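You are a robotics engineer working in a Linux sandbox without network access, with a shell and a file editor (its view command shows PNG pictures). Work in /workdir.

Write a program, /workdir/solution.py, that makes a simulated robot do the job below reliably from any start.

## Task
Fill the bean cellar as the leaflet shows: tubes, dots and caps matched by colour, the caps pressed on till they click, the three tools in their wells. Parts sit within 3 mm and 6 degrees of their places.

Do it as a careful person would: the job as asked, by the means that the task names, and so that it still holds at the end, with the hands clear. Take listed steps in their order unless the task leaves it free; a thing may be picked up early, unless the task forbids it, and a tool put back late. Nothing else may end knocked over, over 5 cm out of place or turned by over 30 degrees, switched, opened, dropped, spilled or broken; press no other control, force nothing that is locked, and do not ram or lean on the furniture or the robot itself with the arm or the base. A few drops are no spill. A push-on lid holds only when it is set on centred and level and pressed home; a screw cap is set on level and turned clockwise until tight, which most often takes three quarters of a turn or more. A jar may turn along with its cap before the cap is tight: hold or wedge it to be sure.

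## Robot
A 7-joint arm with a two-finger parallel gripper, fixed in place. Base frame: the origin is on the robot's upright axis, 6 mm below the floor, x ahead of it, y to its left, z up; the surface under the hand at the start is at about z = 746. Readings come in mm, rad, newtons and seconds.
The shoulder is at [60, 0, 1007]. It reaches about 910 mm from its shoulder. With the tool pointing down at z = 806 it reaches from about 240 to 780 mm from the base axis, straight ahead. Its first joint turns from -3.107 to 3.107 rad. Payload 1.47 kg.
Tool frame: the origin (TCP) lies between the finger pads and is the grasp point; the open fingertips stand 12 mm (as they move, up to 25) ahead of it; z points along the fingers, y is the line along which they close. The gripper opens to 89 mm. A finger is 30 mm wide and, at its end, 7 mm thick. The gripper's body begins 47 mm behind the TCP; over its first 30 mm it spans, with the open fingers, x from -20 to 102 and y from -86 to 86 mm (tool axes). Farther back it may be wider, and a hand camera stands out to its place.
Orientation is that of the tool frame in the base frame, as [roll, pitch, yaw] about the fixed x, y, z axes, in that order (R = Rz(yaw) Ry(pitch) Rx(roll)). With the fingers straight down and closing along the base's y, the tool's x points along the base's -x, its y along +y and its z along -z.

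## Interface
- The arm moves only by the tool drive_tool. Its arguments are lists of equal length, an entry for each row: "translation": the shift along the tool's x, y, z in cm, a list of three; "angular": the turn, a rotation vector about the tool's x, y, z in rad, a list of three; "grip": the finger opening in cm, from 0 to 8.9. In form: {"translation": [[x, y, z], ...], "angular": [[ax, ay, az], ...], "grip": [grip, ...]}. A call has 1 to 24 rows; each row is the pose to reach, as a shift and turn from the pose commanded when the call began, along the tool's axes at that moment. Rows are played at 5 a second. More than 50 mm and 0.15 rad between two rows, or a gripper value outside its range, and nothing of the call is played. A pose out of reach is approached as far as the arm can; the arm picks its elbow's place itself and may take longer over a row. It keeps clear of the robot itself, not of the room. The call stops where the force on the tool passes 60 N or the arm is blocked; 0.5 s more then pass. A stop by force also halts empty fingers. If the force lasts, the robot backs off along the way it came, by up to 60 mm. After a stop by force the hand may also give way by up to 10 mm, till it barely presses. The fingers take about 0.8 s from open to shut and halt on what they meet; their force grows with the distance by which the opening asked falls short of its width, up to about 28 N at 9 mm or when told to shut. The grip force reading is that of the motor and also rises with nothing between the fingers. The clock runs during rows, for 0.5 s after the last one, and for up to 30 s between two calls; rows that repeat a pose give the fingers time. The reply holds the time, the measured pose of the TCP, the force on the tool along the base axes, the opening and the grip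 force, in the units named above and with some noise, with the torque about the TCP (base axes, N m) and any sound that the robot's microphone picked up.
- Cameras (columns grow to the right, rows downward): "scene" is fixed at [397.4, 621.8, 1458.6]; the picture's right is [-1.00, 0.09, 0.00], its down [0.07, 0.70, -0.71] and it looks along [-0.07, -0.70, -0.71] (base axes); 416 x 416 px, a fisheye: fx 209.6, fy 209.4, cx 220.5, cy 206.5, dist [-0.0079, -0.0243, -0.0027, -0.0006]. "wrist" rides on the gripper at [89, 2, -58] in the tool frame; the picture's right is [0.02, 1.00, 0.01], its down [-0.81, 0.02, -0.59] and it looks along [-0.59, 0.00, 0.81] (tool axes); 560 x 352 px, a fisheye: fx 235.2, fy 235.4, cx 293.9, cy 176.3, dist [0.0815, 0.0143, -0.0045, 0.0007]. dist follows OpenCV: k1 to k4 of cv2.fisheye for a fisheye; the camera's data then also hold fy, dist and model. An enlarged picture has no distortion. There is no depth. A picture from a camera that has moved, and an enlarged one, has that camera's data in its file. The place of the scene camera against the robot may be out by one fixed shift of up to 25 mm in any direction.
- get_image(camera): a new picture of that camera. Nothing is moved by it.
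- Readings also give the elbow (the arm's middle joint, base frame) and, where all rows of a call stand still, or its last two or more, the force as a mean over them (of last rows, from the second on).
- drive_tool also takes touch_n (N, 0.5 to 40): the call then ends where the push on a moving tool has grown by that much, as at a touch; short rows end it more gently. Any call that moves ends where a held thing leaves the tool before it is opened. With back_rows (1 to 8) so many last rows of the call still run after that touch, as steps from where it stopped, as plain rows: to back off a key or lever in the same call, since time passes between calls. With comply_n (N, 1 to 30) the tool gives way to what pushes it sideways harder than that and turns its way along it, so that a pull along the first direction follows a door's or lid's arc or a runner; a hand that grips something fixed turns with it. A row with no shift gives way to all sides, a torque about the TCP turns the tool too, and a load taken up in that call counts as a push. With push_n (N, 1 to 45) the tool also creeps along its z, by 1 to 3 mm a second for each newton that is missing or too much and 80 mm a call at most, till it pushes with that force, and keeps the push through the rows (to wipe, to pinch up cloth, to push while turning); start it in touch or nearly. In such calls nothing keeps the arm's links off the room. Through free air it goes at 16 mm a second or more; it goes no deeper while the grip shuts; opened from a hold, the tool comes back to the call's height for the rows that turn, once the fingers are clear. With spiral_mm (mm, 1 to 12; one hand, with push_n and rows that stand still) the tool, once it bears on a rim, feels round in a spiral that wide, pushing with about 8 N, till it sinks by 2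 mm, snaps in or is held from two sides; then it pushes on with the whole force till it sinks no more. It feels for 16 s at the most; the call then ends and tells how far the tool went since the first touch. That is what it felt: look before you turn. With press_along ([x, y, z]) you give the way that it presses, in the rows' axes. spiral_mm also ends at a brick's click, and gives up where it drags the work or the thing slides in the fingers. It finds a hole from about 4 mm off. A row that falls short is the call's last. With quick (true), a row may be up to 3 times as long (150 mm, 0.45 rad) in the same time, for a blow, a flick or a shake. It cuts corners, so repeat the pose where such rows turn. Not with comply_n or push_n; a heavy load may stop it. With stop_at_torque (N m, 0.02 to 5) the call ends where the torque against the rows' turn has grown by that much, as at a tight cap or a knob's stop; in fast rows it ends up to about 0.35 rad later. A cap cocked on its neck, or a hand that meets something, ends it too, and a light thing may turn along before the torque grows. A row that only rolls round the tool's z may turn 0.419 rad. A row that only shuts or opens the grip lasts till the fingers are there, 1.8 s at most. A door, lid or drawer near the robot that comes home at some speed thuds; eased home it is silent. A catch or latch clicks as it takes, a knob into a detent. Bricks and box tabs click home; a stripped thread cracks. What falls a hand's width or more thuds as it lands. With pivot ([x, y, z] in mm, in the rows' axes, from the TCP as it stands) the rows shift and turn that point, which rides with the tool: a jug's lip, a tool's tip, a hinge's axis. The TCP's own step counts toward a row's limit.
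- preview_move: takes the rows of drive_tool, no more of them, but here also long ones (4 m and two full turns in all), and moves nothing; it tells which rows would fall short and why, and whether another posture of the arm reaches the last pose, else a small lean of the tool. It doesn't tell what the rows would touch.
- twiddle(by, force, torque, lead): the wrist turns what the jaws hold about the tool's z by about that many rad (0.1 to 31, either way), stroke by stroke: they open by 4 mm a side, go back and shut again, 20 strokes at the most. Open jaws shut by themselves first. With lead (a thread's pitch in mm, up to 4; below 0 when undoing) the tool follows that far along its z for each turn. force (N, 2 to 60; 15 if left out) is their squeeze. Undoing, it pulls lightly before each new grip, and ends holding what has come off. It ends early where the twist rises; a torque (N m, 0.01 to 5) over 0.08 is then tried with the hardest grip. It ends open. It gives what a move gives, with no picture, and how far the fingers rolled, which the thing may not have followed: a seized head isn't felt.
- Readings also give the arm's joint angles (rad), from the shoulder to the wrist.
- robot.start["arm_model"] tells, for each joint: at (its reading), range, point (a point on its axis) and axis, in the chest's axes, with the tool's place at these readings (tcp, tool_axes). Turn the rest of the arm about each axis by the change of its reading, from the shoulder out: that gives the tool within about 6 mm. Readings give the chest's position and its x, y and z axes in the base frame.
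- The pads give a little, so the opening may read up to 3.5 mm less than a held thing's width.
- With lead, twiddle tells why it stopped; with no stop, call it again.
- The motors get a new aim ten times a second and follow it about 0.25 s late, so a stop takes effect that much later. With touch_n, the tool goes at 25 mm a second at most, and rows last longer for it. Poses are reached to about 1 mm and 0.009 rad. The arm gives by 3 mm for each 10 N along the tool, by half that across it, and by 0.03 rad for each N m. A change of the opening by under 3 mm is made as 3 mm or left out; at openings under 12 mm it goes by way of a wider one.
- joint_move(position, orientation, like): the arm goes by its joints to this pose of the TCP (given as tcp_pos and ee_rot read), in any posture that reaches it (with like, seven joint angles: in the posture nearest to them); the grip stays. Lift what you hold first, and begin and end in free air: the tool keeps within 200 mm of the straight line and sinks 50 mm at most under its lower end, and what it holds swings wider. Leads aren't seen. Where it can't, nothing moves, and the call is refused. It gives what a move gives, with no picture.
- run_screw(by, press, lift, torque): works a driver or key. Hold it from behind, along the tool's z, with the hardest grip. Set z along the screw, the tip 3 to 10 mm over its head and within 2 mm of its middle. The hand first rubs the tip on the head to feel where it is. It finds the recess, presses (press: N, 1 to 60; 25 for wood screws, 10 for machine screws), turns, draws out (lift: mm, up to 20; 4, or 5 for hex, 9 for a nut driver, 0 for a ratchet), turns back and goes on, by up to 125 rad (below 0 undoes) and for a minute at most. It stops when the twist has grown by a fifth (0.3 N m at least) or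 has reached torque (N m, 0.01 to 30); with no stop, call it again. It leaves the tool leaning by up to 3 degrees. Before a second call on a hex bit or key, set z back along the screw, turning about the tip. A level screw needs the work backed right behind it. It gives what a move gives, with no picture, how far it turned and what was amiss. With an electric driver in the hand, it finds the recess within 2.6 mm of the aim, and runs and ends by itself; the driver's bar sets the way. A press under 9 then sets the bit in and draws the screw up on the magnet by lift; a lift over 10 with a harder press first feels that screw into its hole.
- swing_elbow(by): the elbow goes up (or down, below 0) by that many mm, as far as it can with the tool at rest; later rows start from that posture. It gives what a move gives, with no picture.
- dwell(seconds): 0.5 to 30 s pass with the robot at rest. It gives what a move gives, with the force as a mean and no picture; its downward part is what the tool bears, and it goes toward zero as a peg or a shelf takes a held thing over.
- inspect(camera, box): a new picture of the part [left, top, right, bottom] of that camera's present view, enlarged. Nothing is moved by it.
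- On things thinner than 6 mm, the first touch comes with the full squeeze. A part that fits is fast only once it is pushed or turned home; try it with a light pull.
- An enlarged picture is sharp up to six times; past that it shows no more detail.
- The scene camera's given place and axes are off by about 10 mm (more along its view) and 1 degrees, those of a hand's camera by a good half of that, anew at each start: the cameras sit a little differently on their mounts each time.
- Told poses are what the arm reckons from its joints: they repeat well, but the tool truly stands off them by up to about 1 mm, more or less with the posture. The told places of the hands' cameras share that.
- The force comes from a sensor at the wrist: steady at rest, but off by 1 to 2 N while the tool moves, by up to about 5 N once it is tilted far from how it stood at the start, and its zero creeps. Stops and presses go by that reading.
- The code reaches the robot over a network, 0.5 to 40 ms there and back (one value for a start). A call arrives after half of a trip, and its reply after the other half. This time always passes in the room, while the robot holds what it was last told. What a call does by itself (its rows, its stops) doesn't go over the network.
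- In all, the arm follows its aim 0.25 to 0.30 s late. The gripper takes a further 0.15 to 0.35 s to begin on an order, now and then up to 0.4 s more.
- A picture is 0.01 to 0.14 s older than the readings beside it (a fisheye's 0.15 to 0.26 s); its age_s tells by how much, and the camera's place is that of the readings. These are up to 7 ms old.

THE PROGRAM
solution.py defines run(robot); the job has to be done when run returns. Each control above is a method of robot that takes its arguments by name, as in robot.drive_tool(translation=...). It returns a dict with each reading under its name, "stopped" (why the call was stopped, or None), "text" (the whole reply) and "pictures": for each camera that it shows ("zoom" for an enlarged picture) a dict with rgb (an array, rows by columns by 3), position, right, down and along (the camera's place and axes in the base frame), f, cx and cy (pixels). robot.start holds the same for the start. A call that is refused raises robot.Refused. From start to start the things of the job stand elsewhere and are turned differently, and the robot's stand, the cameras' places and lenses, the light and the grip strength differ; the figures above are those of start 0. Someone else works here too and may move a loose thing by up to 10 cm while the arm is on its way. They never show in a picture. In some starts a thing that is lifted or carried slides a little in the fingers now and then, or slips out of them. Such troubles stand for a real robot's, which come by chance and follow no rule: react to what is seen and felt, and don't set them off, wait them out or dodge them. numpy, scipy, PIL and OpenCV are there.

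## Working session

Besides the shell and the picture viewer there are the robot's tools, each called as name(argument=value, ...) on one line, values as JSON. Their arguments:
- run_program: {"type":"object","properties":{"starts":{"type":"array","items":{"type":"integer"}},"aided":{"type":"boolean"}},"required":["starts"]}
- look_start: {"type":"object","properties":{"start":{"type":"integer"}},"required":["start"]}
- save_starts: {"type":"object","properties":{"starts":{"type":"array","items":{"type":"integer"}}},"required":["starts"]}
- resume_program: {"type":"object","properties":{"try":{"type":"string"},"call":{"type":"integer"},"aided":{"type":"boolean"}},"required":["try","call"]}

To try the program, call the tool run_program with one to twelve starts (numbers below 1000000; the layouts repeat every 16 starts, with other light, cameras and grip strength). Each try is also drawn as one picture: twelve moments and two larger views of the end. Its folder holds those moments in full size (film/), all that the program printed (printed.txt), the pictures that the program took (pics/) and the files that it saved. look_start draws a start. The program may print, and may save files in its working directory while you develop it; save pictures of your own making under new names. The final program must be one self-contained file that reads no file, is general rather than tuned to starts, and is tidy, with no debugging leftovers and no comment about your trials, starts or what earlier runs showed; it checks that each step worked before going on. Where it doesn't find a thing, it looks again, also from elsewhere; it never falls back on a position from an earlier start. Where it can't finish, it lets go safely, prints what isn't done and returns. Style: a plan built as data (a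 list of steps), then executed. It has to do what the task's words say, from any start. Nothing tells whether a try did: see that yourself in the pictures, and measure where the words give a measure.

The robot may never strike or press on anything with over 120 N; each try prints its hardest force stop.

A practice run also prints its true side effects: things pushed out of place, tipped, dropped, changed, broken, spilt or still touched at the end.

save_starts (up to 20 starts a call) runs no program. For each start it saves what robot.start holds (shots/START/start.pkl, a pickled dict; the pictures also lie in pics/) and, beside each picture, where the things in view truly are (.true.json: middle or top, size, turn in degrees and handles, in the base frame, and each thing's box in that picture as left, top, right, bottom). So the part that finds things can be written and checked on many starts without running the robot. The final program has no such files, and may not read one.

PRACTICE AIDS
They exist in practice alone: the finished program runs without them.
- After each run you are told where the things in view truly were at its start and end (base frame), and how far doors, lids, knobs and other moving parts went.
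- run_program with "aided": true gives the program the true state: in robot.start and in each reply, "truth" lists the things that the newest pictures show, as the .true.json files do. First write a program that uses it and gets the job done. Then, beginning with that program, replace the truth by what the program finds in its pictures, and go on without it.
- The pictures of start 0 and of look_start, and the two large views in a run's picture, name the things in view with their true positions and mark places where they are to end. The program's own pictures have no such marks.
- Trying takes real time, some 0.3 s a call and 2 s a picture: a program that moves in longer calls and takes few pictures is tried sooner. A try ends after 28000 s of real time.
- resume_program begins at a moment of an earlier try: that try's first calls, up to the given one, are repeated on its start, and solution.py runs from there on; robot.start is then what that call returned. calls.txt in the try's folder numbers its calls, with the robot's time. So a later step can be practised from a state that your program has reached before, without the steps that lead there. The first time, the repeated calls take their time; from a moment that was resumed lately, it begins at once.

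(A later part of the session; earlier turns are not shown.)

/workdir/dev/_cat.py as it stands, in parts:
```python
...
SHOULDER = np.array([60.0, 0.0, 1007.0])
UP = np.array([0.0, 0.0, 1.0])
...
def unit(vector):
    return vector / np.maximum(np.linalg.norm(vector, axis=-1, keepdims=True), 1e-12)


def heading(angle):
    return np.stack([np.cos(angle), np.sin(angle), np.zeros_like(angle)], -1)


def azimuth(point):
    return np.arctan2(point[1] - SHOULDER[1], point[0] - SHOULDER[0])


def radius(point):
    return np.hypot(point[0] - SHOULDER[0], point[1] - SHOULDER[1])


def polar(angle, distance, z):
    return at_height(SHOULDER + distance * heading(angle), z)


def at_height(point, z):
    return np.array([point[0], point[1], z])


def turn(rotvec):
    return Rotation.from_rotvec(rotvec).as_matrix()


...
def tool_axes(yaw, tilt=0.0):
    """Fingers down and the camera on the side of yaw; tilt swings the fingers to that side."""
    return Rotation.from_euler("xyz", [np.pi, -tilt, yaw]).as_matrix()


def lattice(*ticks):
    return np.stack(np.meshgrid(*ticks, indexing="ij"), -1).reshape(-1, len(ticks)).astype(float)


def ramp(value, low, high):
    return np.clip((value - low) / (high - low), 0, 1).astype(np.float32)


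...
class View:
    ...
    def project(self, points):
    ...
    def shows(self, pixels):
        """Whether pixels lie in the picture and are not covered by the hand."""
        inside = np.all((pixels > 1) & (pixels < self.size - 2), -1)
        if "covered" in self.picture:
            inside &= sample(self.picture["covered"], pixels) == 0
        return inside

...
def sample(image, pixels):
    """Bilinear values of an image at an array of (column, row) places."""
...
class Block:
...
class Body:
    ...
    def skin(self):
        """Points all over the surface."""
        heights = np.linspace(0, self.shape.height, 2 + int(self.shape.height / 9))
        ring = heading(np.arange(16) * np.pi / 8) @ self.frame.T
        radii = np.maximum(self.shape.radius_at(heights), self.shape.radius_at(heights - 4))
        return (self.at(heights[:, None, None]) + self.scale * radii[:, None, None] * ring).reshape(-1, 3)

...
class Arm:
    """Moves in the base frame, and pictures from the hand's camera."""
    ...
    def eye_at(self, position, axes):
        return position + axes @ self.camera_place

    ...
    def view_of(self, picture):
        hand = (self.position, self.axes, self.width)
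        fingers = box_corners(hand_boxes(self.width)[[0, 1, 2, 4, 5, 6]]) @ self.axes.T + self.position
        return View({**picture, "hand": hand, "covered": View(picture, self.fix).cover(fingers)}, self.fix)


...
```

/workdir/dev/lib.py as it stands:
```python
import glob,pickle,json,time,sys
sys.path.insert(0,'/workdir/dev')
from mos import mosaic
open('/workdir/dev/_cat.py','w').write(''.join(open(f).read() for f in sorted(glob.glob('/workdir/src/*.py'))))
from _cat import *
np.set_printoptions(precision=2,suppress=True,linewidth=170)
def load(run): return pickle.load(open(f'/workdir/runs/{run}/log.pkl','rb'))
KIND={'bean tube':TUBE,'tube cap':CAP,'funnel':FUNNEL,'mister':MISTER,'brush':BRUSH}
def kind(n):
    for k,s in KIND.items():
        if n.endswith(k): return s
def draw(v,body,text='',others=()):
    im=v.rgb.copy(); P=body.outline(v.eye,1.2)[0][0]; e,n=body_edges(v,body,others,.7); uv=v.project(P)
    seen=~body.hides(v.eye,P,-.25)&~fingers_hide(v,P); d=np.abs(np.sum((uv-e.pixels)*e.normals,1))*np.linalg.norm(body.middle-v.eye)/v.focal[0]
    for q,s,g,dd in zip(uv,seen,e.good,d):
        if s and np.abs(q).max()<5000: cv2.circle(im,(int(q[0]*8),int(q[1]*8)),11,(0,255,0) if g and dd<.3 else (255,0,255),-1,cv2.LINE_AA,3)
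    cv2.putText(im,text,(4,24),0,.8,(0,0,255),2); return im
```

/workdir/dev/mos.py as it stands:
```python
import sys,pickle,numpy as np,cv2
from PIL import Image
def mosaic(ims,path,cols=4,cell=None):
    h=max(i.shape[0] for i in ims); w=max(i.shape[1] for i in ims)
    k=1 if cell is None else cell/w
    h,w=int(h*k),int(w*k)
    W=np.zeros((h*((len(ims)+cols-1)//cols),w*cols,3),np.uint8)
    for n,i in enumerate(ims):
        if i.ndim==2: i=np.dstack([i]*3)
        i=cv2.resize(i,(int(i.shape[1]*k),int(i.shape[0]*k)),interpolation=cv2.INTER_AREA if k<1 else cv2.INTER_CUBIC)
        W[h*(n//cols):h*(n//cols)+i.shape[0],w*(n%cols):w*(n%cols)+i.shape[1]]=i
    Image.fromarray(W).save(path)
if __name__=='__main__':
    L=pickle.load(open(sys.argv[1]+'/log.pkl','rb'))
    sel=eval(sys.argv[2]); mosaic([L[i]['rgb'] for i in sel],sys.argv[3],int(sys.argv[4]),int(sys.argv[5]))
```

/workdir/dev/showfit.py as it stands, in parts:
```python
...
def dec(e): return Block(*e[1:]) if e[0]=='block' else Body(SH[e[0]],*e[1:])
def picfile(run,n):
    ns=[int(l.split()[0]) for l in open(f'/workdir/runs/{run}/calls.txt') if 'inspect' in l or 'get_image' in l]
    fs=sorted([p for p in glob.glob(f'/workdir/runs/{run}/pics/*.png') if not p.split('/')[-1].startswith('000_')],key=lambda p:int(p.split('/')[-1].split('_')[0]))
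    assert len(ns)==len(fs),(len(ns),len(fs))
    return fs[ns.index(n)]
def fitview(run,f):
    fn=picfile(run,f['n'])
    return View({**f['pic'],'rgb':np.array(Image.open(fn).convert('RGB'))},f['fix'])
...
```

View /tmp/m.png

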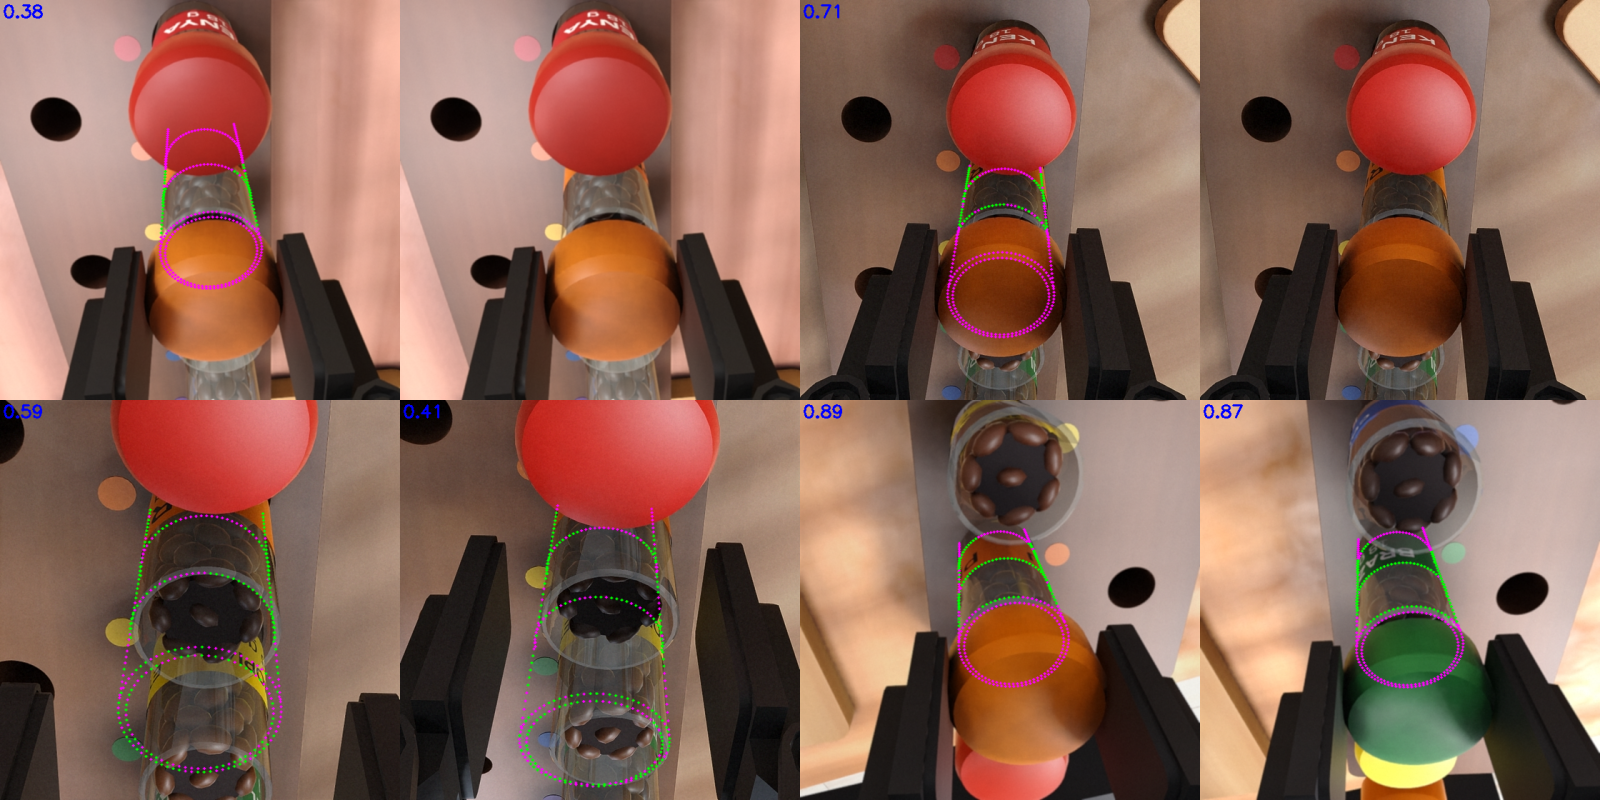

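```bash
cd /workdir && awk '/^\[263 /,0' runs/012_start41/trace.txt | grep -v "   [dj] [0-9]* \[[^A-Z]*F \[ *-\?[0-3] *-\?[0-3] *-\?[0-3]\] w [0-9.]* T" | cut -c1-230 | head -70
```

```text
[266 460s] best [('0.30', [518, 537, 777], 127), ('0.29', [687, 388, 768], 103), ('0.27', [666, 434, 794], 114)] next 0.26
[269 496s] measure seek tube 0.47 d [-1.9 -0.4 -1.3] ax [-1.5 -4.5] mid [519.  537.8 779. ] /128 T[374 348 792]/0
[269 496s] measure seek tube 0.41 d [ 3.3 -0.   2.5] ax [ 6.1 -0.1] mid [528.  531.2 768.6] /48 T[374 348 792]/0
[273 502s] measure seek tube 0.44 d [ 3.4 -2.5 -0.1] ax [ 4.7 -5.5] mid [687.8 388.9 766.7] /110 T[374 348 792]/0
[273 502s] measure seek tube 0.32 d [-4.8  3.7 -6.4] ax [ 2.5 -1.7] mid [704.2 376.4 755. ] /74 T[374 348 792]/0
[277 508s] measure seek tube 0.43 d [-10.7 -14.4   1.9] ax [7.6 5.1] mid [671.6 437.8 773.2] /105 T[374 348 792]/0
[277 508s] measure seek tube 0.32 d [-0.7  2.8  1. ] ax [4.3 7.3] mid [654.9 423.7 790.6] /75 T[374 348 792]/0
[292 532s] best [('0.29', [543, 519, 790], 175), ('0.28', [687, 389, 768], 102), ('0.28', [687, 394, 751], 95)] next 0.26
[295 568s] measure seek tube 0.57 d [ 3.   4.  -1.4] ax [ 5.2 -5.7] mid [537.3 515.  790.4] /169 T[374 348 792]/0
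[295 568s] measure seek tube 0.53 d [-0.1 -0.8 -4.2] ax [-4.8 -4.3] mid [545.7 522.1 769.5] /11 T[374 348 792]/0
[295 568s] grasp [163. -64.  80.] az 48 open 45 room 14.1
[300 576s] measure reach_for tube 0.69 d [ 2.1 -0.8 -1.6] ax [4.8 4.6] mid [539.  512.6 792. ] /175 T[374 348 792]/0
[301 578s]    d 4 t5 [532.5 501.2 885.7] F [0 0 0] w 44.1 T[374 348 792]/0
[302 581s]    d 13 t5 [532.9 502.6 841.9] F [0 0 0] w 44.1 the forearm leant on something, up to 31 N hardest press of base, trunk or arm so far: 31 N T[374 348 792]/0
[302 581s] TROUBLE reach_for something was in the way
[302 581s] PERFORM orange tube
[302 581s] grasp [-171.  -60.  -12.] az 47 open 45 room 71.5
[303 583s]    d 5 [532.6 500.9 963.9] F [0 0 0] w 44.1 the forearm leant on something, up to 31 N hardest press of base, trunk or arm so far: 31 N T[374 348 792]/0
[304 584s]    d 1 [532.4 500.6 964.7] F [0 0 0] w 44.1 hardest press of base, trunk or arm so far: 31 N T[374 348 792]/0
[305 590s]    d 21 [526.5 510.8 964.4] F [0 0 0] w 44.1 hardest press of base, trunk or arm so far: 31 N T[374 348 792]/0
[306 591s]    d 5 [527.  510.6 883.3] F [0 0 0] w 44.1 hardest press of base, trunk or arm so far: 31 N T[374 348 792]/0
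[307 591s] measure reach_for tube 0.00 d [4.5 4.5 4.5] ax [ 0. -0.] mid [535.8 507.6 786.9] /175 T[374 348 792]/0
[307 591s] TROUBLE reach_for it is no longer where it was
[307 591s] PERFORM orange tube
[307 591s] SEEK orange tube
[308 592s]    d 3 [526.8 509.7 964.7] F [0 0 0] w 44.1 hardest press of base, trunk or arm so far: 31 N T[374 348 792]/0
[309 594s]    d 3 [ 526.5  510.7 1049.7] F [0 0 0] w 44.1 hardest press of base, trunk or arm so far: 31 N T[374 348 792]/0
[310 597s]    j 0 [ 447.8  282.2 1049.7] F [0 0 0] w 44.1 hardest press of base, trunk or arm so far: 31 N T[374 348 792]/0
[311 600s]    d 9 [561.9 365.4 965.1] F [0 0 0] w 44.1 hardest press of base, trunk or arm so far: 31 N T[374 348 792]/0
[313 602s]    d 9 [404.6 376.  964.6] F [0 0 0] w 44.1 hardest press of base, trunk or arm so far: 31 N T[374 348 792]/0
[315 605s]    d 9 [379.3 531.2 964.4] F [0 0 0] w 44.1 hardest press of base, trunk or arm so far: 31 N T[374 348 792]/0
[316 605s] best [('0.45', [373, 347, 786], 0), ('0.34', [671, 437, 763], 96), ('0.33', [652, 454, 764], 96)] next 0.31
[317 612s]    d 1 [379.3 531.1 964.4] F [0 0 0] w 44.1 hardest press of base, trunk or arm so far: 31 N T[374 348 792]/0
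[318 615s]    d 11 [321.2 302.  964. ] F [0 0 0] w 44.1 hardest press of base, trunk or arm so far: 31 N T[374 348 792]/0
[319 616s]    d 3 [321.4 301.5 949.8] F [0 0 0] w 44.1 hardest press of base, trunk or arm so far: 31 N T[374 348 792]/0
[320 616s] measure seek tube 0.58 d [ 4.7 -5.6  1.8] ax [-0.1 -0. ] mid [377.7 341.3 787.3] /0 T[374 348 792]/0
[320 616s] measure seek tube 0.87 d [-2.5 -2.2  2. ] ax [3.9 1.2] mid [375.7 351.3 800. ] /176 T[374 348 792]/0
[320 616s] grasp [-175.  -47.  130.] az 48 open 45 room 9.6
[321 618s]    d 1 [321.4 302.6 964.3] F [0 0 0] w 44.1 hardest press of base, trunk or arm so far: 31 N T[374 348 792]/0
[322 619s]    d 1 [321.3 302.6 964. ] F [0 0 0] w 44.1 hardest press of base, trunk or arm so far: 31 N T[374 348 792]/0
[323 623s]    d 18 [381.5 349.  964.1] F [0 0 0] w 44.1 hardest press of base, trunk or arm so far: 31 N T[374 348 792]/0
[324 624s]    d 5 [381.5 348.9 887. ] F [0 0 0] w 44.1 hardest press of base, trunk or arm so far: 31 N T[374 348 792]/0
[325 624s] measure reach_for tube 0.00 d [-4.5 -4.5 -4.5] ax [ 0. -0.] mid [374.4 357.8 804. ] /176 T[374 348 792]/0
[325 624s] TROUBLE reach_for it is no longer where it was
[325 624s] PERFORM orange tube
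[325 624s] SEEK orange tube
[326 626s]    d 3 [381.2 348.6 964.1] F [0 0 0] w 44.1 hardest press of base, trunk or arm so far: 31 N T[374 348 792]/0
[327 627s]    d 1 [382.  348.6 964.1] F [0 0 0] w 44.1 hardest press of base, trunk or arm so far: 31 N T[374 348 792]/0
[328 631s]    d 20 [447.2 237.6 963.9] F [0 0 0] w 44.1 hardest press of base, trunk or arm so far: 31 N T[374 348 792]/0
[330 632s]    d 1 [447.2 237.6 963.9] F [0 0 0] w 44.1 hardest press of base, trunk or arm so far: 31 N T[374 348 792]/0
[331 634s]    d 9 [293.9 253.1 964. ] F [0 0 0] w 44.1 hardest press of base, trunk or arm so far: 31 N T[374 348 792]/0
[333 635s]    d 1 [293.9 253.2 964. ] F [0 0 0] w 44.1 hardest press of base, trunk or arm so far: 31 N T[374 348 792]/0
[334 638s]    d 9 [264.8 405.4 964.7] F [0 0 0] w 44.1 hardest press of base, trunk or arm so far: 31 N T[374 348 792]/0
[335 638s] best [('0.31', [375, 349, 825], 178), ('0.19', [377, 355, 788], 10), ('nan', [327, 413, 821], 167)] next 0.17
[336 646s]    d 9 [295.2 272.8 965.4] F [0 0 0] w 44.1 hardest press of base, trunk or arm so far: 31 N T[374 348 792]/0
[337 646s] measure seek tube 0.87 d [-1.2  2.6  7. ] ax [ 4.5 -4.6] mid [371.4 344.5 817.7] /172 T[374 348 792]/0
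[337 646s] measure seek tube 0.76 d [  1.1   1.3 -14.2] ax [-6.2 -7. ] mid [378.9 354.8 794.9] /11 T[374 348 792]/0
[337 646s] grasp [168. -63. 110.] az 48 open 45 room 9.0
[338 651s]    d 16 [370.4 329.5 964.9] F [0 0 0] w 44.1 hardest press of base, trunk or arm so far: 31 N T[374 348 792]/0
[339 653s]    d 4 [369.3 329.8 906.1] F [0 0 0] w 44.1 hardest press of base, trunk or arm so far: 31 N T[374 348 792]/0
[340 653s] measure reach_for tube 0.00 d [-4.5 -4.5 -4.5] ax [-5. -0.] mid [374.4 347.5 822.7] /168 T[374 348 792]/0
[340 653s] TROUBLE reach_for it is no longer where it was
[340 653s] PERFORM orange tube
[340 653s] SEEK orange tube
[341 654s]    d 2 [369.7 329.7 964.2] F [0 0 0] w 44.1 hardest press of base, trunk or arm so far: 31 N T[374 348 792]/0
[342 655s]    d 1 [369.6 329.4 964.6] F [0 0 0] w 44.1 hardest press of base, trunk or arm so far: 31 N T[374 348 792]/0
[343 659s]    d 18 [433.8 217.1 964.6] F [0 0 0] w 44.1 hardest press of base, trunk or arm so far: 31 N T[374 348 792]/0
[345 661s]    d 9 [292.8 247.6 964.1] F [0 0 0] w 44.1 hardest press of base, trunk or arm so far: 31 N T[374 348 792]/0
[347 662s]    d 1 [293.  247.6 964.3] F [0 0 0] w 44.1 hardest press of base, trunk or arm so far: 31 N T[374 348 792]/0
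[348 664s]    d 9 [253.4 386.8 964.9] F [0 0 0] w 44.1 hardest press of base, trunk or arm so far: 31 N T[374 348 792]/0
```

```bash
cd /workdir && python3 - <<'E'
import sys; sys.path.insert(0,'dev')
from showfit import *
run='012_start41'
fits=pickle.load(open(f'runs/{run}/fits.pkl','rb')); ims=[]
for n in (269,273,295,300):
    f=max([f for f in fits if f['n']==n],key=lambda f:f['share']); v=fitview(run,f); B=dec(f['fit'])
    ims.append(draw(v,B,'%.2f'%f['share']))
sc=pickle.load(open(f'runs/{run}/scans.pkl','rb'))
ims+=[np.array(Image.open(picfile(run,p['n'])).convert('RGB')) for p in sc[2]['pics'][1:5]]
mosaic(ims,'/tmp/m.png',4,400)
A=Rotation.from_euler('xyz',[163,-64,80],degrees=True).as_matrix(); p=np.array([532.9,502.6,841.9])
fl=p-247*A[:,2]; d=SHOULDER-fl; d=unit(d-(d@A[:,2])*A[:,2]); 
P=np.vstack([dec(o).skin() for o in f['others'] if o[0]!='block'])
for a in (-.8,-.4,0,.4,.8):
    w=fl+76*turn(a*A[:,2])@d; print(a,w,np.linalg.norm(P-w,axis=1).min())
import pickle
st=pickle.load(open('shots/0/start.pkl','rb')); print(st['arm_model'])
E
python3 - <<'E'
import sys; sys.path.insert(0,'/workdir/dev')
from mos import mosaic
from PIL import Image; import numpy as np
mosaic([np.array(Image.open(f'/workdir/shots/{s}/pics/000_scene.png').convert('RGB')) for s in range(16)],'/tmp/m2.png',6,260)
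E
```

```text
-0.8 [401.46 282.88 876.98] 43.52244209134881
-0.4 [378.31 300.2  885.7 ] 51.65376989247021
0 [362.52 318.44 903.86] 73.10231244637869
0.4 [356.58 334.73 928.59] 89.56126836468714
0.8 [361.43 346.49 955.97] 114.07953220678507
{'at': [1.16274, -0.26791, -0.64158, 2.15461, -0.17104, 1.20794, -2.53893], 'range': [[-3.05433, 3.05433], [-2.02458, 2.05949], [-3.05433, 3.05433], [-0.05236, 3.15905], [-3.05433, 3.05433], [-1.65806, 3.10669], [-3.05433, 3.05433]], 'point': [[60.0, 0.0, 0.0], [60.0, 0.0, 0.0], [29.2, -71.2, 282.5], [74.2, -46.4, 293.7], [368.4, 138.6, 243.7], [368.4, 138.6, 243.7], [431.2, 181.5, 146.7]], 'axis': [[0.0, 0.0, 1.0], [-0.9179, 0.3968, 0.0], [-0.1051, -0.243, 0.9643], [-0.5063, 0.8477, 0.1585], [0.7721, 0.5274, -0.3546], [-0.5643, 0.8256, -0.0007], [0.0008, -0.0003, -1.0]], 'slides': [False, False, False, False, False, False, False], 'tcp': [431.3, 181.4, -3.1], 'tool_axes': [[-1.0, 0.0031, -0.0008], [0.0031, 1.0, -0.0003], [0.0008, -0.0003, -1.0]]}
```

View /tmp/m.png

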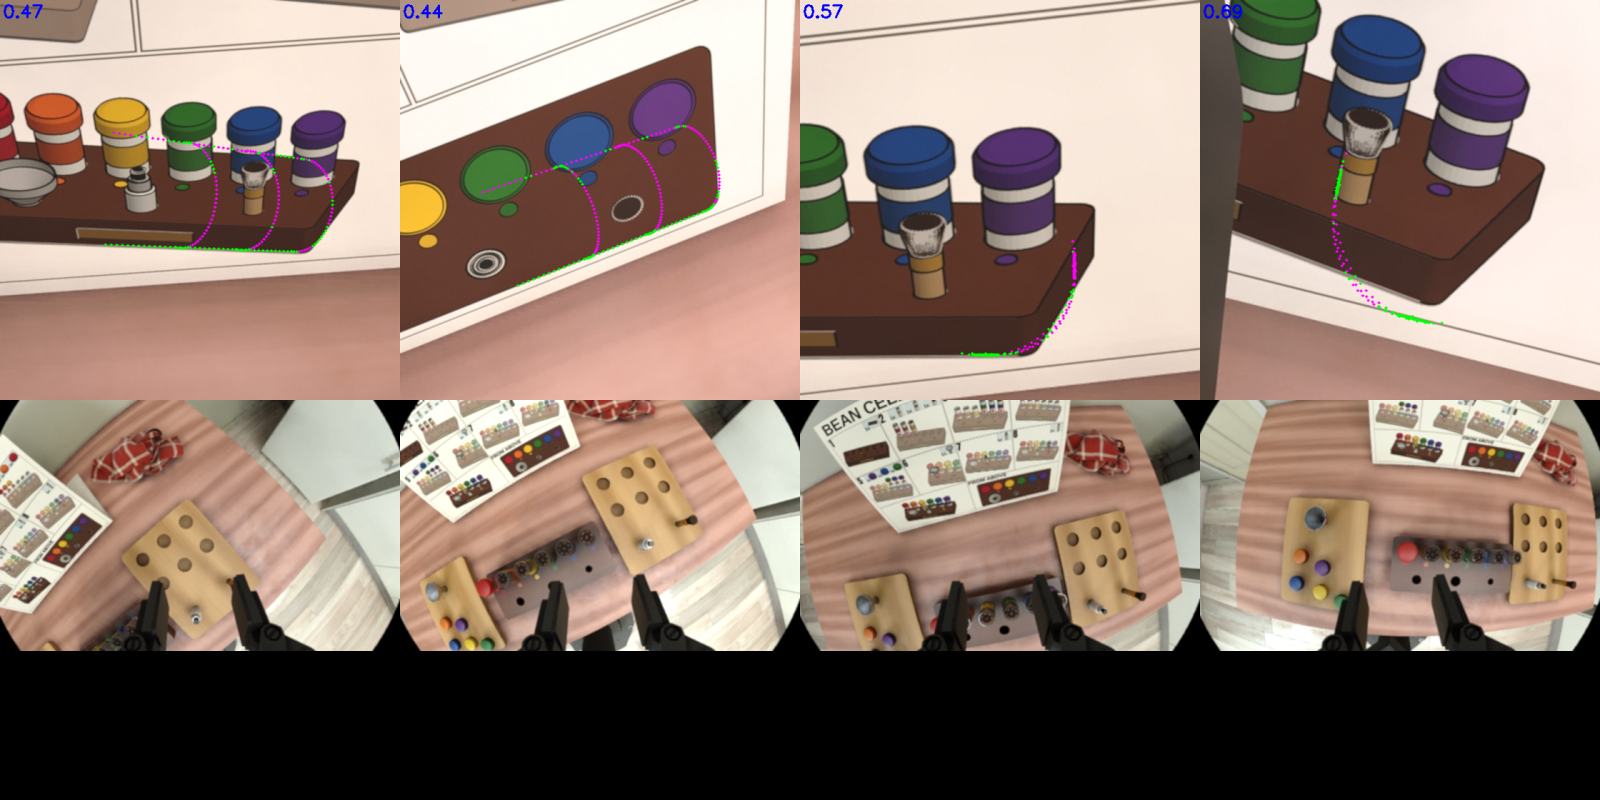

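View /tmp/m2.png

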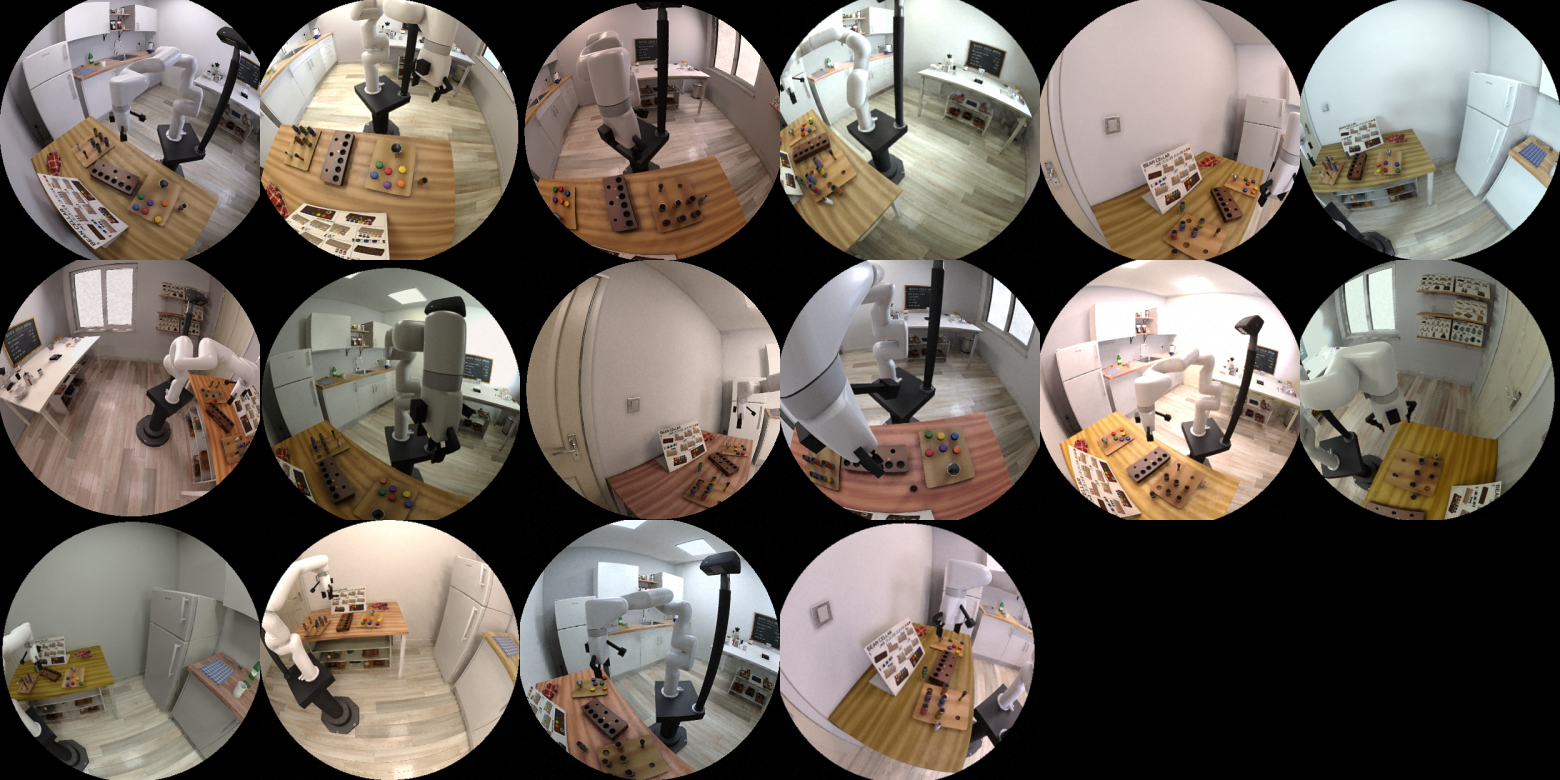

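```bash
cd /workdir && python3 - <<'E'
import json,glob,numpy as np
names=set()
for s in range(16):
    T={}
    for f in glob.glob(f'shots/{s}/pics/*.true.json'):
        d=json.load(open(f))
        for t in (d if isinstance(d,list) else d.get('things',d)): T[t['name']]=t
    names|=set(T)
    r=lambda c:np.hypot(c[0]-60,c[1]); az=lambda c:np.arctan2(c[1],c[0]-60)
    b=T['bean cellar block']['centre']
    L=[t for n,t in T.items() if 'leaflet' in n]
    P=[t['centre'] for n,t in T.items() if any(k in n for k in('bean tube','tube cap','funnel','mister','brush'))]
    print(s,len(P),'az %.2f %.2f'%(min(az(p)-az(b) for p in P),max(az(p)-az(b) for p in P)),'block r %.0f z %.0f'%(r(b),b[2]),[({k:v for k,v in t.items() if k not in('name','box')},'r %.0f daz %.2f'%(r(t['centre']),az(t['centre'])-az(b))) for t in L])
print(names)
E
```

```text
0 15 az -0.65 0.78 block r 550 z 767 []
1 15 az -0.60 0.64 block r 557 z 761 []
2 15 az -0.76 0.71 block r 437 z 753 []
3 15 az -0.71 0.91 block r 431 z 765 []
4 15 az -0.54 0.71 block r 612 z 765 []
5 15 az -0.60 0.68 block r 577 z 763 []
6 15 az -0.45 0.86 block r 464 z 757 []
7 15 az -0.67 0.75 block r 528 z 761 []
8 15 az -0.54 1.05 block r 503 z 762 []
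9 15 az -0.63 0.85 block r 444 z 755 []
10 15 az -0.69 0.77 block r 465 z 751 []
11 12 az -0.60 0.71 block r 516 z 755 []
12 15 az -0.70 0.72 block r 590 z 761 []
13 15 az -0.51 0.76 block r 597 z 769 []
14 15 az -0.78 0.68 block r 479 z 770 []
15 15 az -0.65 0.88 block r 479 z 758 []
{'orange tube cap', 'green bean tube', 'grinder brush', 'orange bean tube', 'purple bean tube', 'yellow tube cap', 'blue bean tube', 'purple tube cap', 'bean cellar block', 'red bean tube', 'yellow bean tube', 'bean mister', 'bean tube board', 'blue tube cap', 'bean funnel', 'red tube cap', 'green tube cap'}
```

```bash
cd /workdir && cat > dev/scanlib.py <<'E'
from showfit import *
import types
def scan_views(run,sc):
    V=[]
    for p in sc['pics']:
        pic={**p,'rgb':np.array(Image.open(picfile(run,p['n'])).convert('RGB'))}
        pos,ax,w=p['hand']; V.append(Arm.view_of(types.SimpleNamespace(position=pos,axes=ax,width=w,fix=sc['fix']),pic))
    return V
def first_scans(pattern='0*'):
    for run in ['005_start16','005_start19','005_start25','005_start12','005_start20']:
        if not glob.fnmatch.fnmatch(run,pattern): continue
        L=load(run); fix,b=pickle.load(open(f'/workdir/runs/{run}/cal.pkl','rb'))
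        V=[Arm.view_of(types.SimpleNamespace(position=p['tcp'],axes=p['R'],width=p['width'],fix=fix),p) for p in L if p['tag']=='survey']
        yield run,V,Block(b.top,b.yaw,b.scale),L[0]['all']
    for f in sorted(glob.glob(f'/workdir/runs/{pattern}/scans.pkl')):
        run=f.split('/')[-2]; S=pickle.load(open(f,'rb'))
        if S: yield run,scan_views(run,S[0]),dec(S[0]['block']),S[0]['truth']
E
cat > dev/leaf2.py <<'E'
from scanlib import *
ims=[]
for run,V,b,T in first_scans():
    az=azimuth(b.top); g=lattice(np.arange(1100,300,-2.),np.arange(500,-500,-2.),[0]).reshape(400,500,3)
    g=g@turn(az*UP).T+at_height(SHOULDER,b.table_z)
    C=[];S=[]
    for v in V:
        px=v.project(g); c=sample(v.rgb,px).astype(float); c[~v.shows(px)|(c.max(2)<12)]=np.nan; C.append(c)
    C=np.array(C); ims.append(np.nan_to_num(np.nanmedian(C,0)).astype(np.uint8))
    cv2.putText(ims[-1],run+' %.2f'%b.scale,(4,20),0,.6,(0,0,255),2)
mosaic(ims,'/tmp/m.png',4,400)
E
cd dev && python3 -W ignore leaf2.py
```

```text
(no output)
```

View /tmp/m.png

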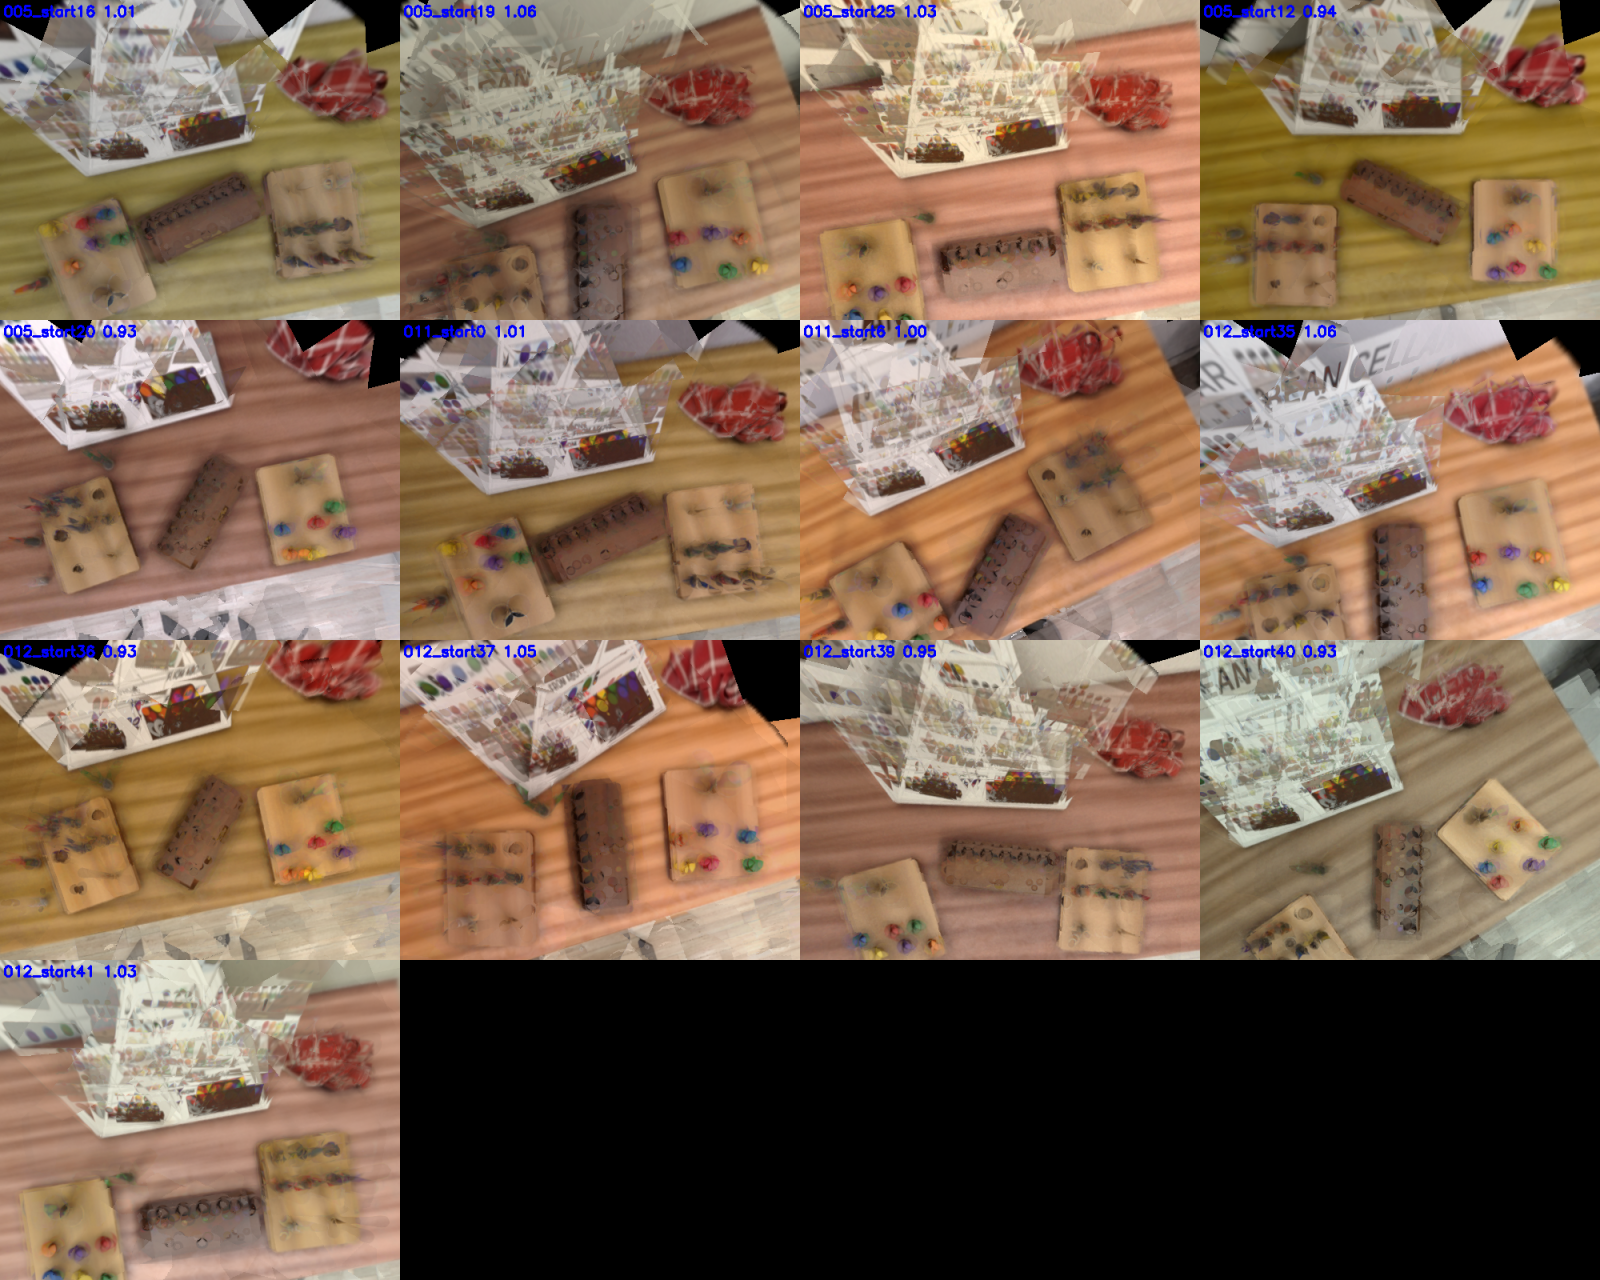

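```bash
cd /workdir && cat > src/ex_leaflet.py <<'E'
# ---------------------------------------------------------------- the leaflet

LEAFLET_WIDTH, LEAFLET_HEIGHT, LEAFLET_LEAN = 420.0, 300.0, 0.35


@dataclass(frozen=True)
class Leaflet:
    """The leaflet leans back from its foot; the hand has to keep off it, and the search off its drawings."""
    foot: np.ndarray
    back: np.ndarray

    def skin(self):
        rising = np.sin(LEAFLET_LEAN) * self.back + np.cos(LEAFLET_LEAN) * UP
        spots = lattice(np.linspace(-0.52, 0.52, 30) * LEAFLET_WIDTH, np.linspace(0, LEAFLET_HEIGHT, 20))
        return self.foot - 5 * self.back + spots @ [np.cross(UP, self.back), rising]

    def covers(self, points):
        local = points - self.foot
        return (local @ self.back > 0) & (np.abs(local @ np.cross(UP, self.back)) < LEAFLET_WIDTH / 2)


def find_leaflet(views, block, cell=4.0):
    """Its foot is the long straight edge beyond the block at which the table gives way to white."""
    ticks = np.arange(-600, 600, cell)
    centre = polar(azimuth(block.top), radius(block.top) + 200, block.table_z)
    square = lattice(ticks, ticks, [0]).reshape(len(ticks), len(ticks), 3)
    total, count = 0.0, 1e-6
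    for view in views:
        pixels = view.project(centre + square)
        shown = view.shows(pixels)
        total, count = total + shown * np.log(sample(view.rgb, pixels).min(2) + 30.0), count + shown
    paleness = np.where(count > 1, total / count, 0).astype(np.float32)
    found = []
    for angle in azimuth(block.top) + np.arange(-1.1, 1.1, 0.02):
        grid = square[60:-60] @ turn(angle * UP).T
        turned = sample(paleness, (grid[..., 1::-1] - ticks[0]) / cell)
        edge = ramp(turned[2:] - turned[:-2], 0.05, 0.4) * (turned[:-2] > 3.5)
        score = ndimage.uniform_filter1d(edge, int(LEAFLET_WIDTH / cell), axis=1, mode="constant")
        found.append((score.max(), Leaflet(centre + grid[1:-1].reshape(-1, 3)[score.argmax()], heading(angle))))
    score, leaflet = max(found, key=lambda entry: entry[0])
    return leaflet if score > 0.4 else None


E
cat > dev/leaf3.py <<'E'
from scanlib import *
ims=[]
for run,V,b,T in first_scans():
    t0=time.time(); L=find_leaflet(V,b); dt=time.time()-t0
    if L is None: print(run,None); continue
    res=[]
    for lean in np.arange(0.1,0.8,0.025):
      for off in (-8,-4,0,4,8):
        rising=np.sin(lean)*L.back+np.cos(lean)*UP; g=L.foot+off*L.back+lattice(np.arange(-190,190,4),np.arange(10,250,4))@[np.cross(UP,L.back),rising]
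        C=[]
        for v in V:
            px=v.project(g); c=sample(cv2.GaussianBlur(v.rgb,(0,0),1),px).astype(float).mean(1); c[~v.shows(px)]=np.nan; C.append(c/np.nanmedian(c))
        res.append((np.nanmean(np.nanvar(C,0)),lean,off))
    print(run,L.foot,'r %.0f'%radius(L.foot),'%.1fs'%dt,np.array(min(res)))
    v=V[3]; im=v.rgb.copy()
    for q in v.project(L.skin()): cv2.circle(im,(int(q[0]),int(q[1])),1,(255,0,255),-1)
    ims.append(im)
mosaic(ims[:12],'/tmp/m.png',4,400)
E
cd dev && python3 -W ignore leaf3.py
```

```text
005_start16 [602.81 456.95 746.  ] r 710 0.1s [ 0.02  0.55 -8.  ]
005_start19 [666.43 -69.98 743.2 ] r 610 0.1s [ 0.02  0.52 -4.  ]
005_start25 [573.02 467.92 733.58] r 694 0.1s [ 0.    0.52 -4.  ]
005_start12 [598.78 545.91 741.72] r 767 0.2s [ 0.04  0.55 -8.  ]
005_start20 [632.69 611.39 746.57] r 838 0.1s [ 0.02  0.55 -8.  ]
011_start0 [604.11 456.2  745.4 ] r 710 0.1s [ 0.02  0.55 -8.  ]
011_start6 [630.77 414.91 736.51] r 706 0.1s [ 0.01  0.55 -8.  ]
012_start35 [667.07 -65.02 743.16] r 611 0.1s [ 0.01  0.52 -4.  ]
012_start36 [632.66 610.62 745.91] r 837 0.1s [ 0.08  0.52 -4.  ]
012_start37 [746.72 430.61 742.48] r 811 0.1s [ 0.02  0.52 -4.  ]
012_start39 [566.56 460.85 741.81] r 685 0.1s [ 0.01  0.52 -4.  ]
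012_start40 [ 699.35 -241.43  743.15] r 683 0.1s [ 0.09  0.52 -4.  ]
012_start41 [573.66 468.31 734.51] r 695 0.1s [ 0.    0.52 -8.  ]
```

View /tmp/m.png

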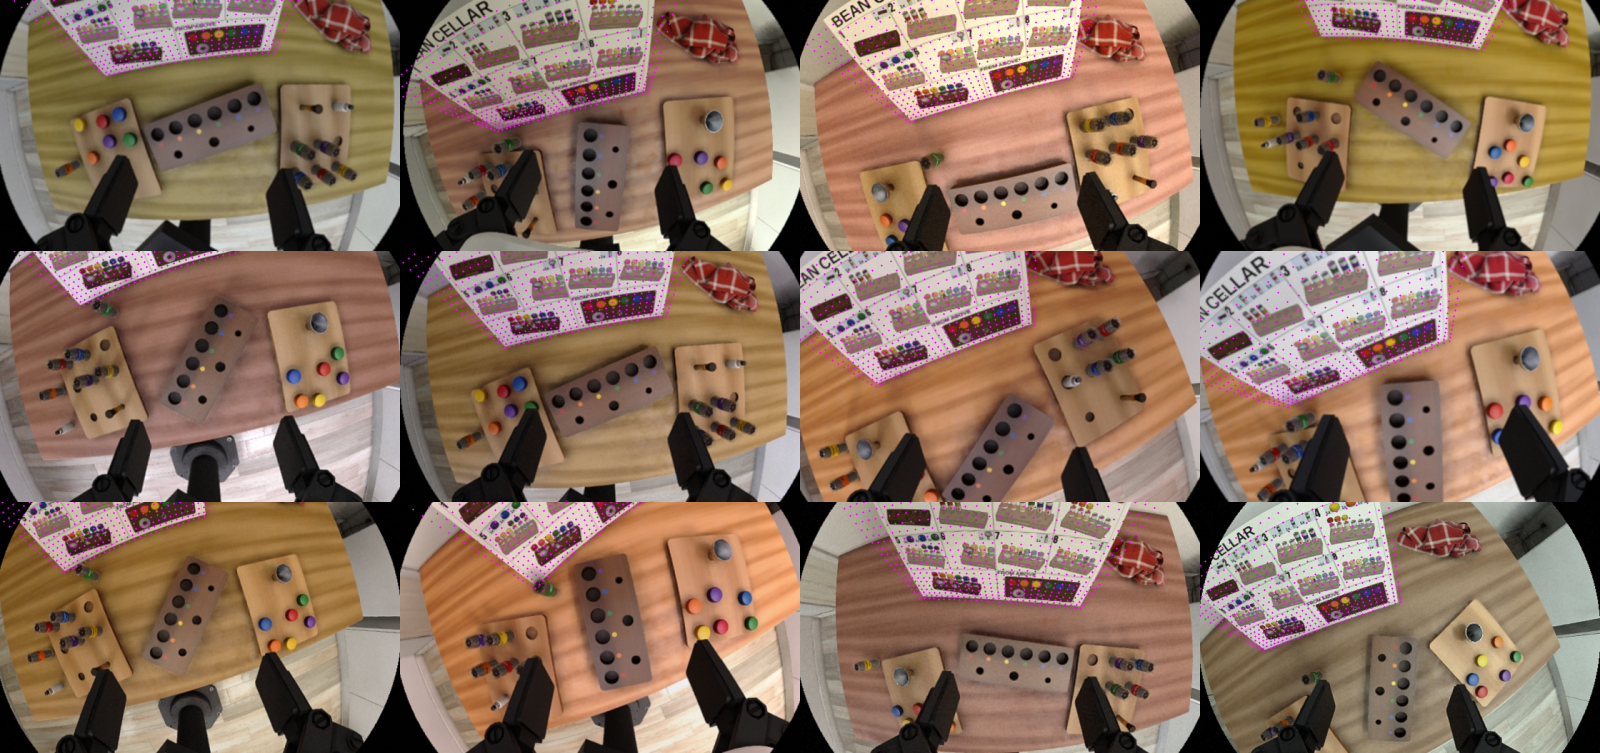

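```bash
cd /workdir && sed -i 's/420.0, 300.0, 0.35/420.0, 300.0, 0.52/' src/ex_leaflet.py && cat > dev/stations.py <<'E'
from scanlib import *
sets={'old':((-0.8, 440), (-0.5, 600), (-0.25, 440), (0.0, 560), (0.3, 440), (0.55, 600), (0.85, 440)),
'a':((-0.85,380),(-0.6,590),(-0.35,380),(-0.2,590),(0.15,380),(0.25,590),(0.6,380),(0.6,590),(1.05,380),(0.9,590)),
'b':((-0.85,360),(-0.65,540),(-0.4,360),(-0.25,600),(0.15,360),(0.25,600),(0.6,360),(0.7,540),(1.05,360)),
'c':((-0.9,350),(-0.4,350),(0.15,350),(0.65,350),(1.15,350),(0.9,520),(0.55,600),(0.2,520),(-0.3,600),(-0.7,520)),
}
L=[]
for s in range(16):
    T={}
    for f in glob.glob(f'/workdir/shots/{s}/pics/*.true.json'):
        d=json.load(open(f))
        for t in (d if isinstance(d,list) else d.get('things',d)): T[t['name']]=t
    L.append((pickle.load(open(f'/workdir/shots/{s}/start.pkl','rb')),T))
for name,S in sets.items():
    out=[]
    for st,T in L:
        arm=Arm(types.SimpleNamespace(start=st)); b=np.array(T['bean cellar block']['centre']); tz=b[2]-20
        P=np.array([t['centre'] for n,t in T.items() if kind(n)]); w=np.zeros(len(P))
        for o,r in S:
            az=azimuth(b)+o; arm.position=polar(az,r,tz+315); arm.axes=tool_axes(az,.57); arm.width=89
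            right,down,along=(arm.axes@arm.camera_axes).T
            v=arm.view_of({**arm.lens,'position':arm.eye_at(arm.position,arm.axes),'right':right,'down':down,'along':along})
            d=v.eye-P; ok=v.shows(v.project(P+25*UP))&v.shows(v.project(P-15*UP))&(np.hypot(d[:,0],d[:,1])>70)
            w+=ok*np.minimum(1,(450/np.linalg.norm(d+40*UP,axis=1))**4)
        out.append(w.min())
    print(name,np.array(out).round(1))
E
cd dev && python3 stations.py
```

```text
old [2.3 2.2 1.9 0.7 2.1 2.1 0.9 1.9 1.  1.4 1.6 2.2 2.5 2.3 1.9 1.5]
a [3.2 3.4 2.5 2.  2.7 2.7 1.7 2.8 1.9 2.9 2.2 2.6 3.2 2.8 2.7 2. ]
b [2.7 3.2 2.5 2.5 2.7 2.5 2.5 2.5 1.  2.6 2.6 3.2 2.6 2.8 2.3 2.8]
c [3.  3.1 2.6 2.2 3.  2.4 2.4 2.9 1.  2.8 2.6 3.7 3.1 2.7 2.5 2.5]
```

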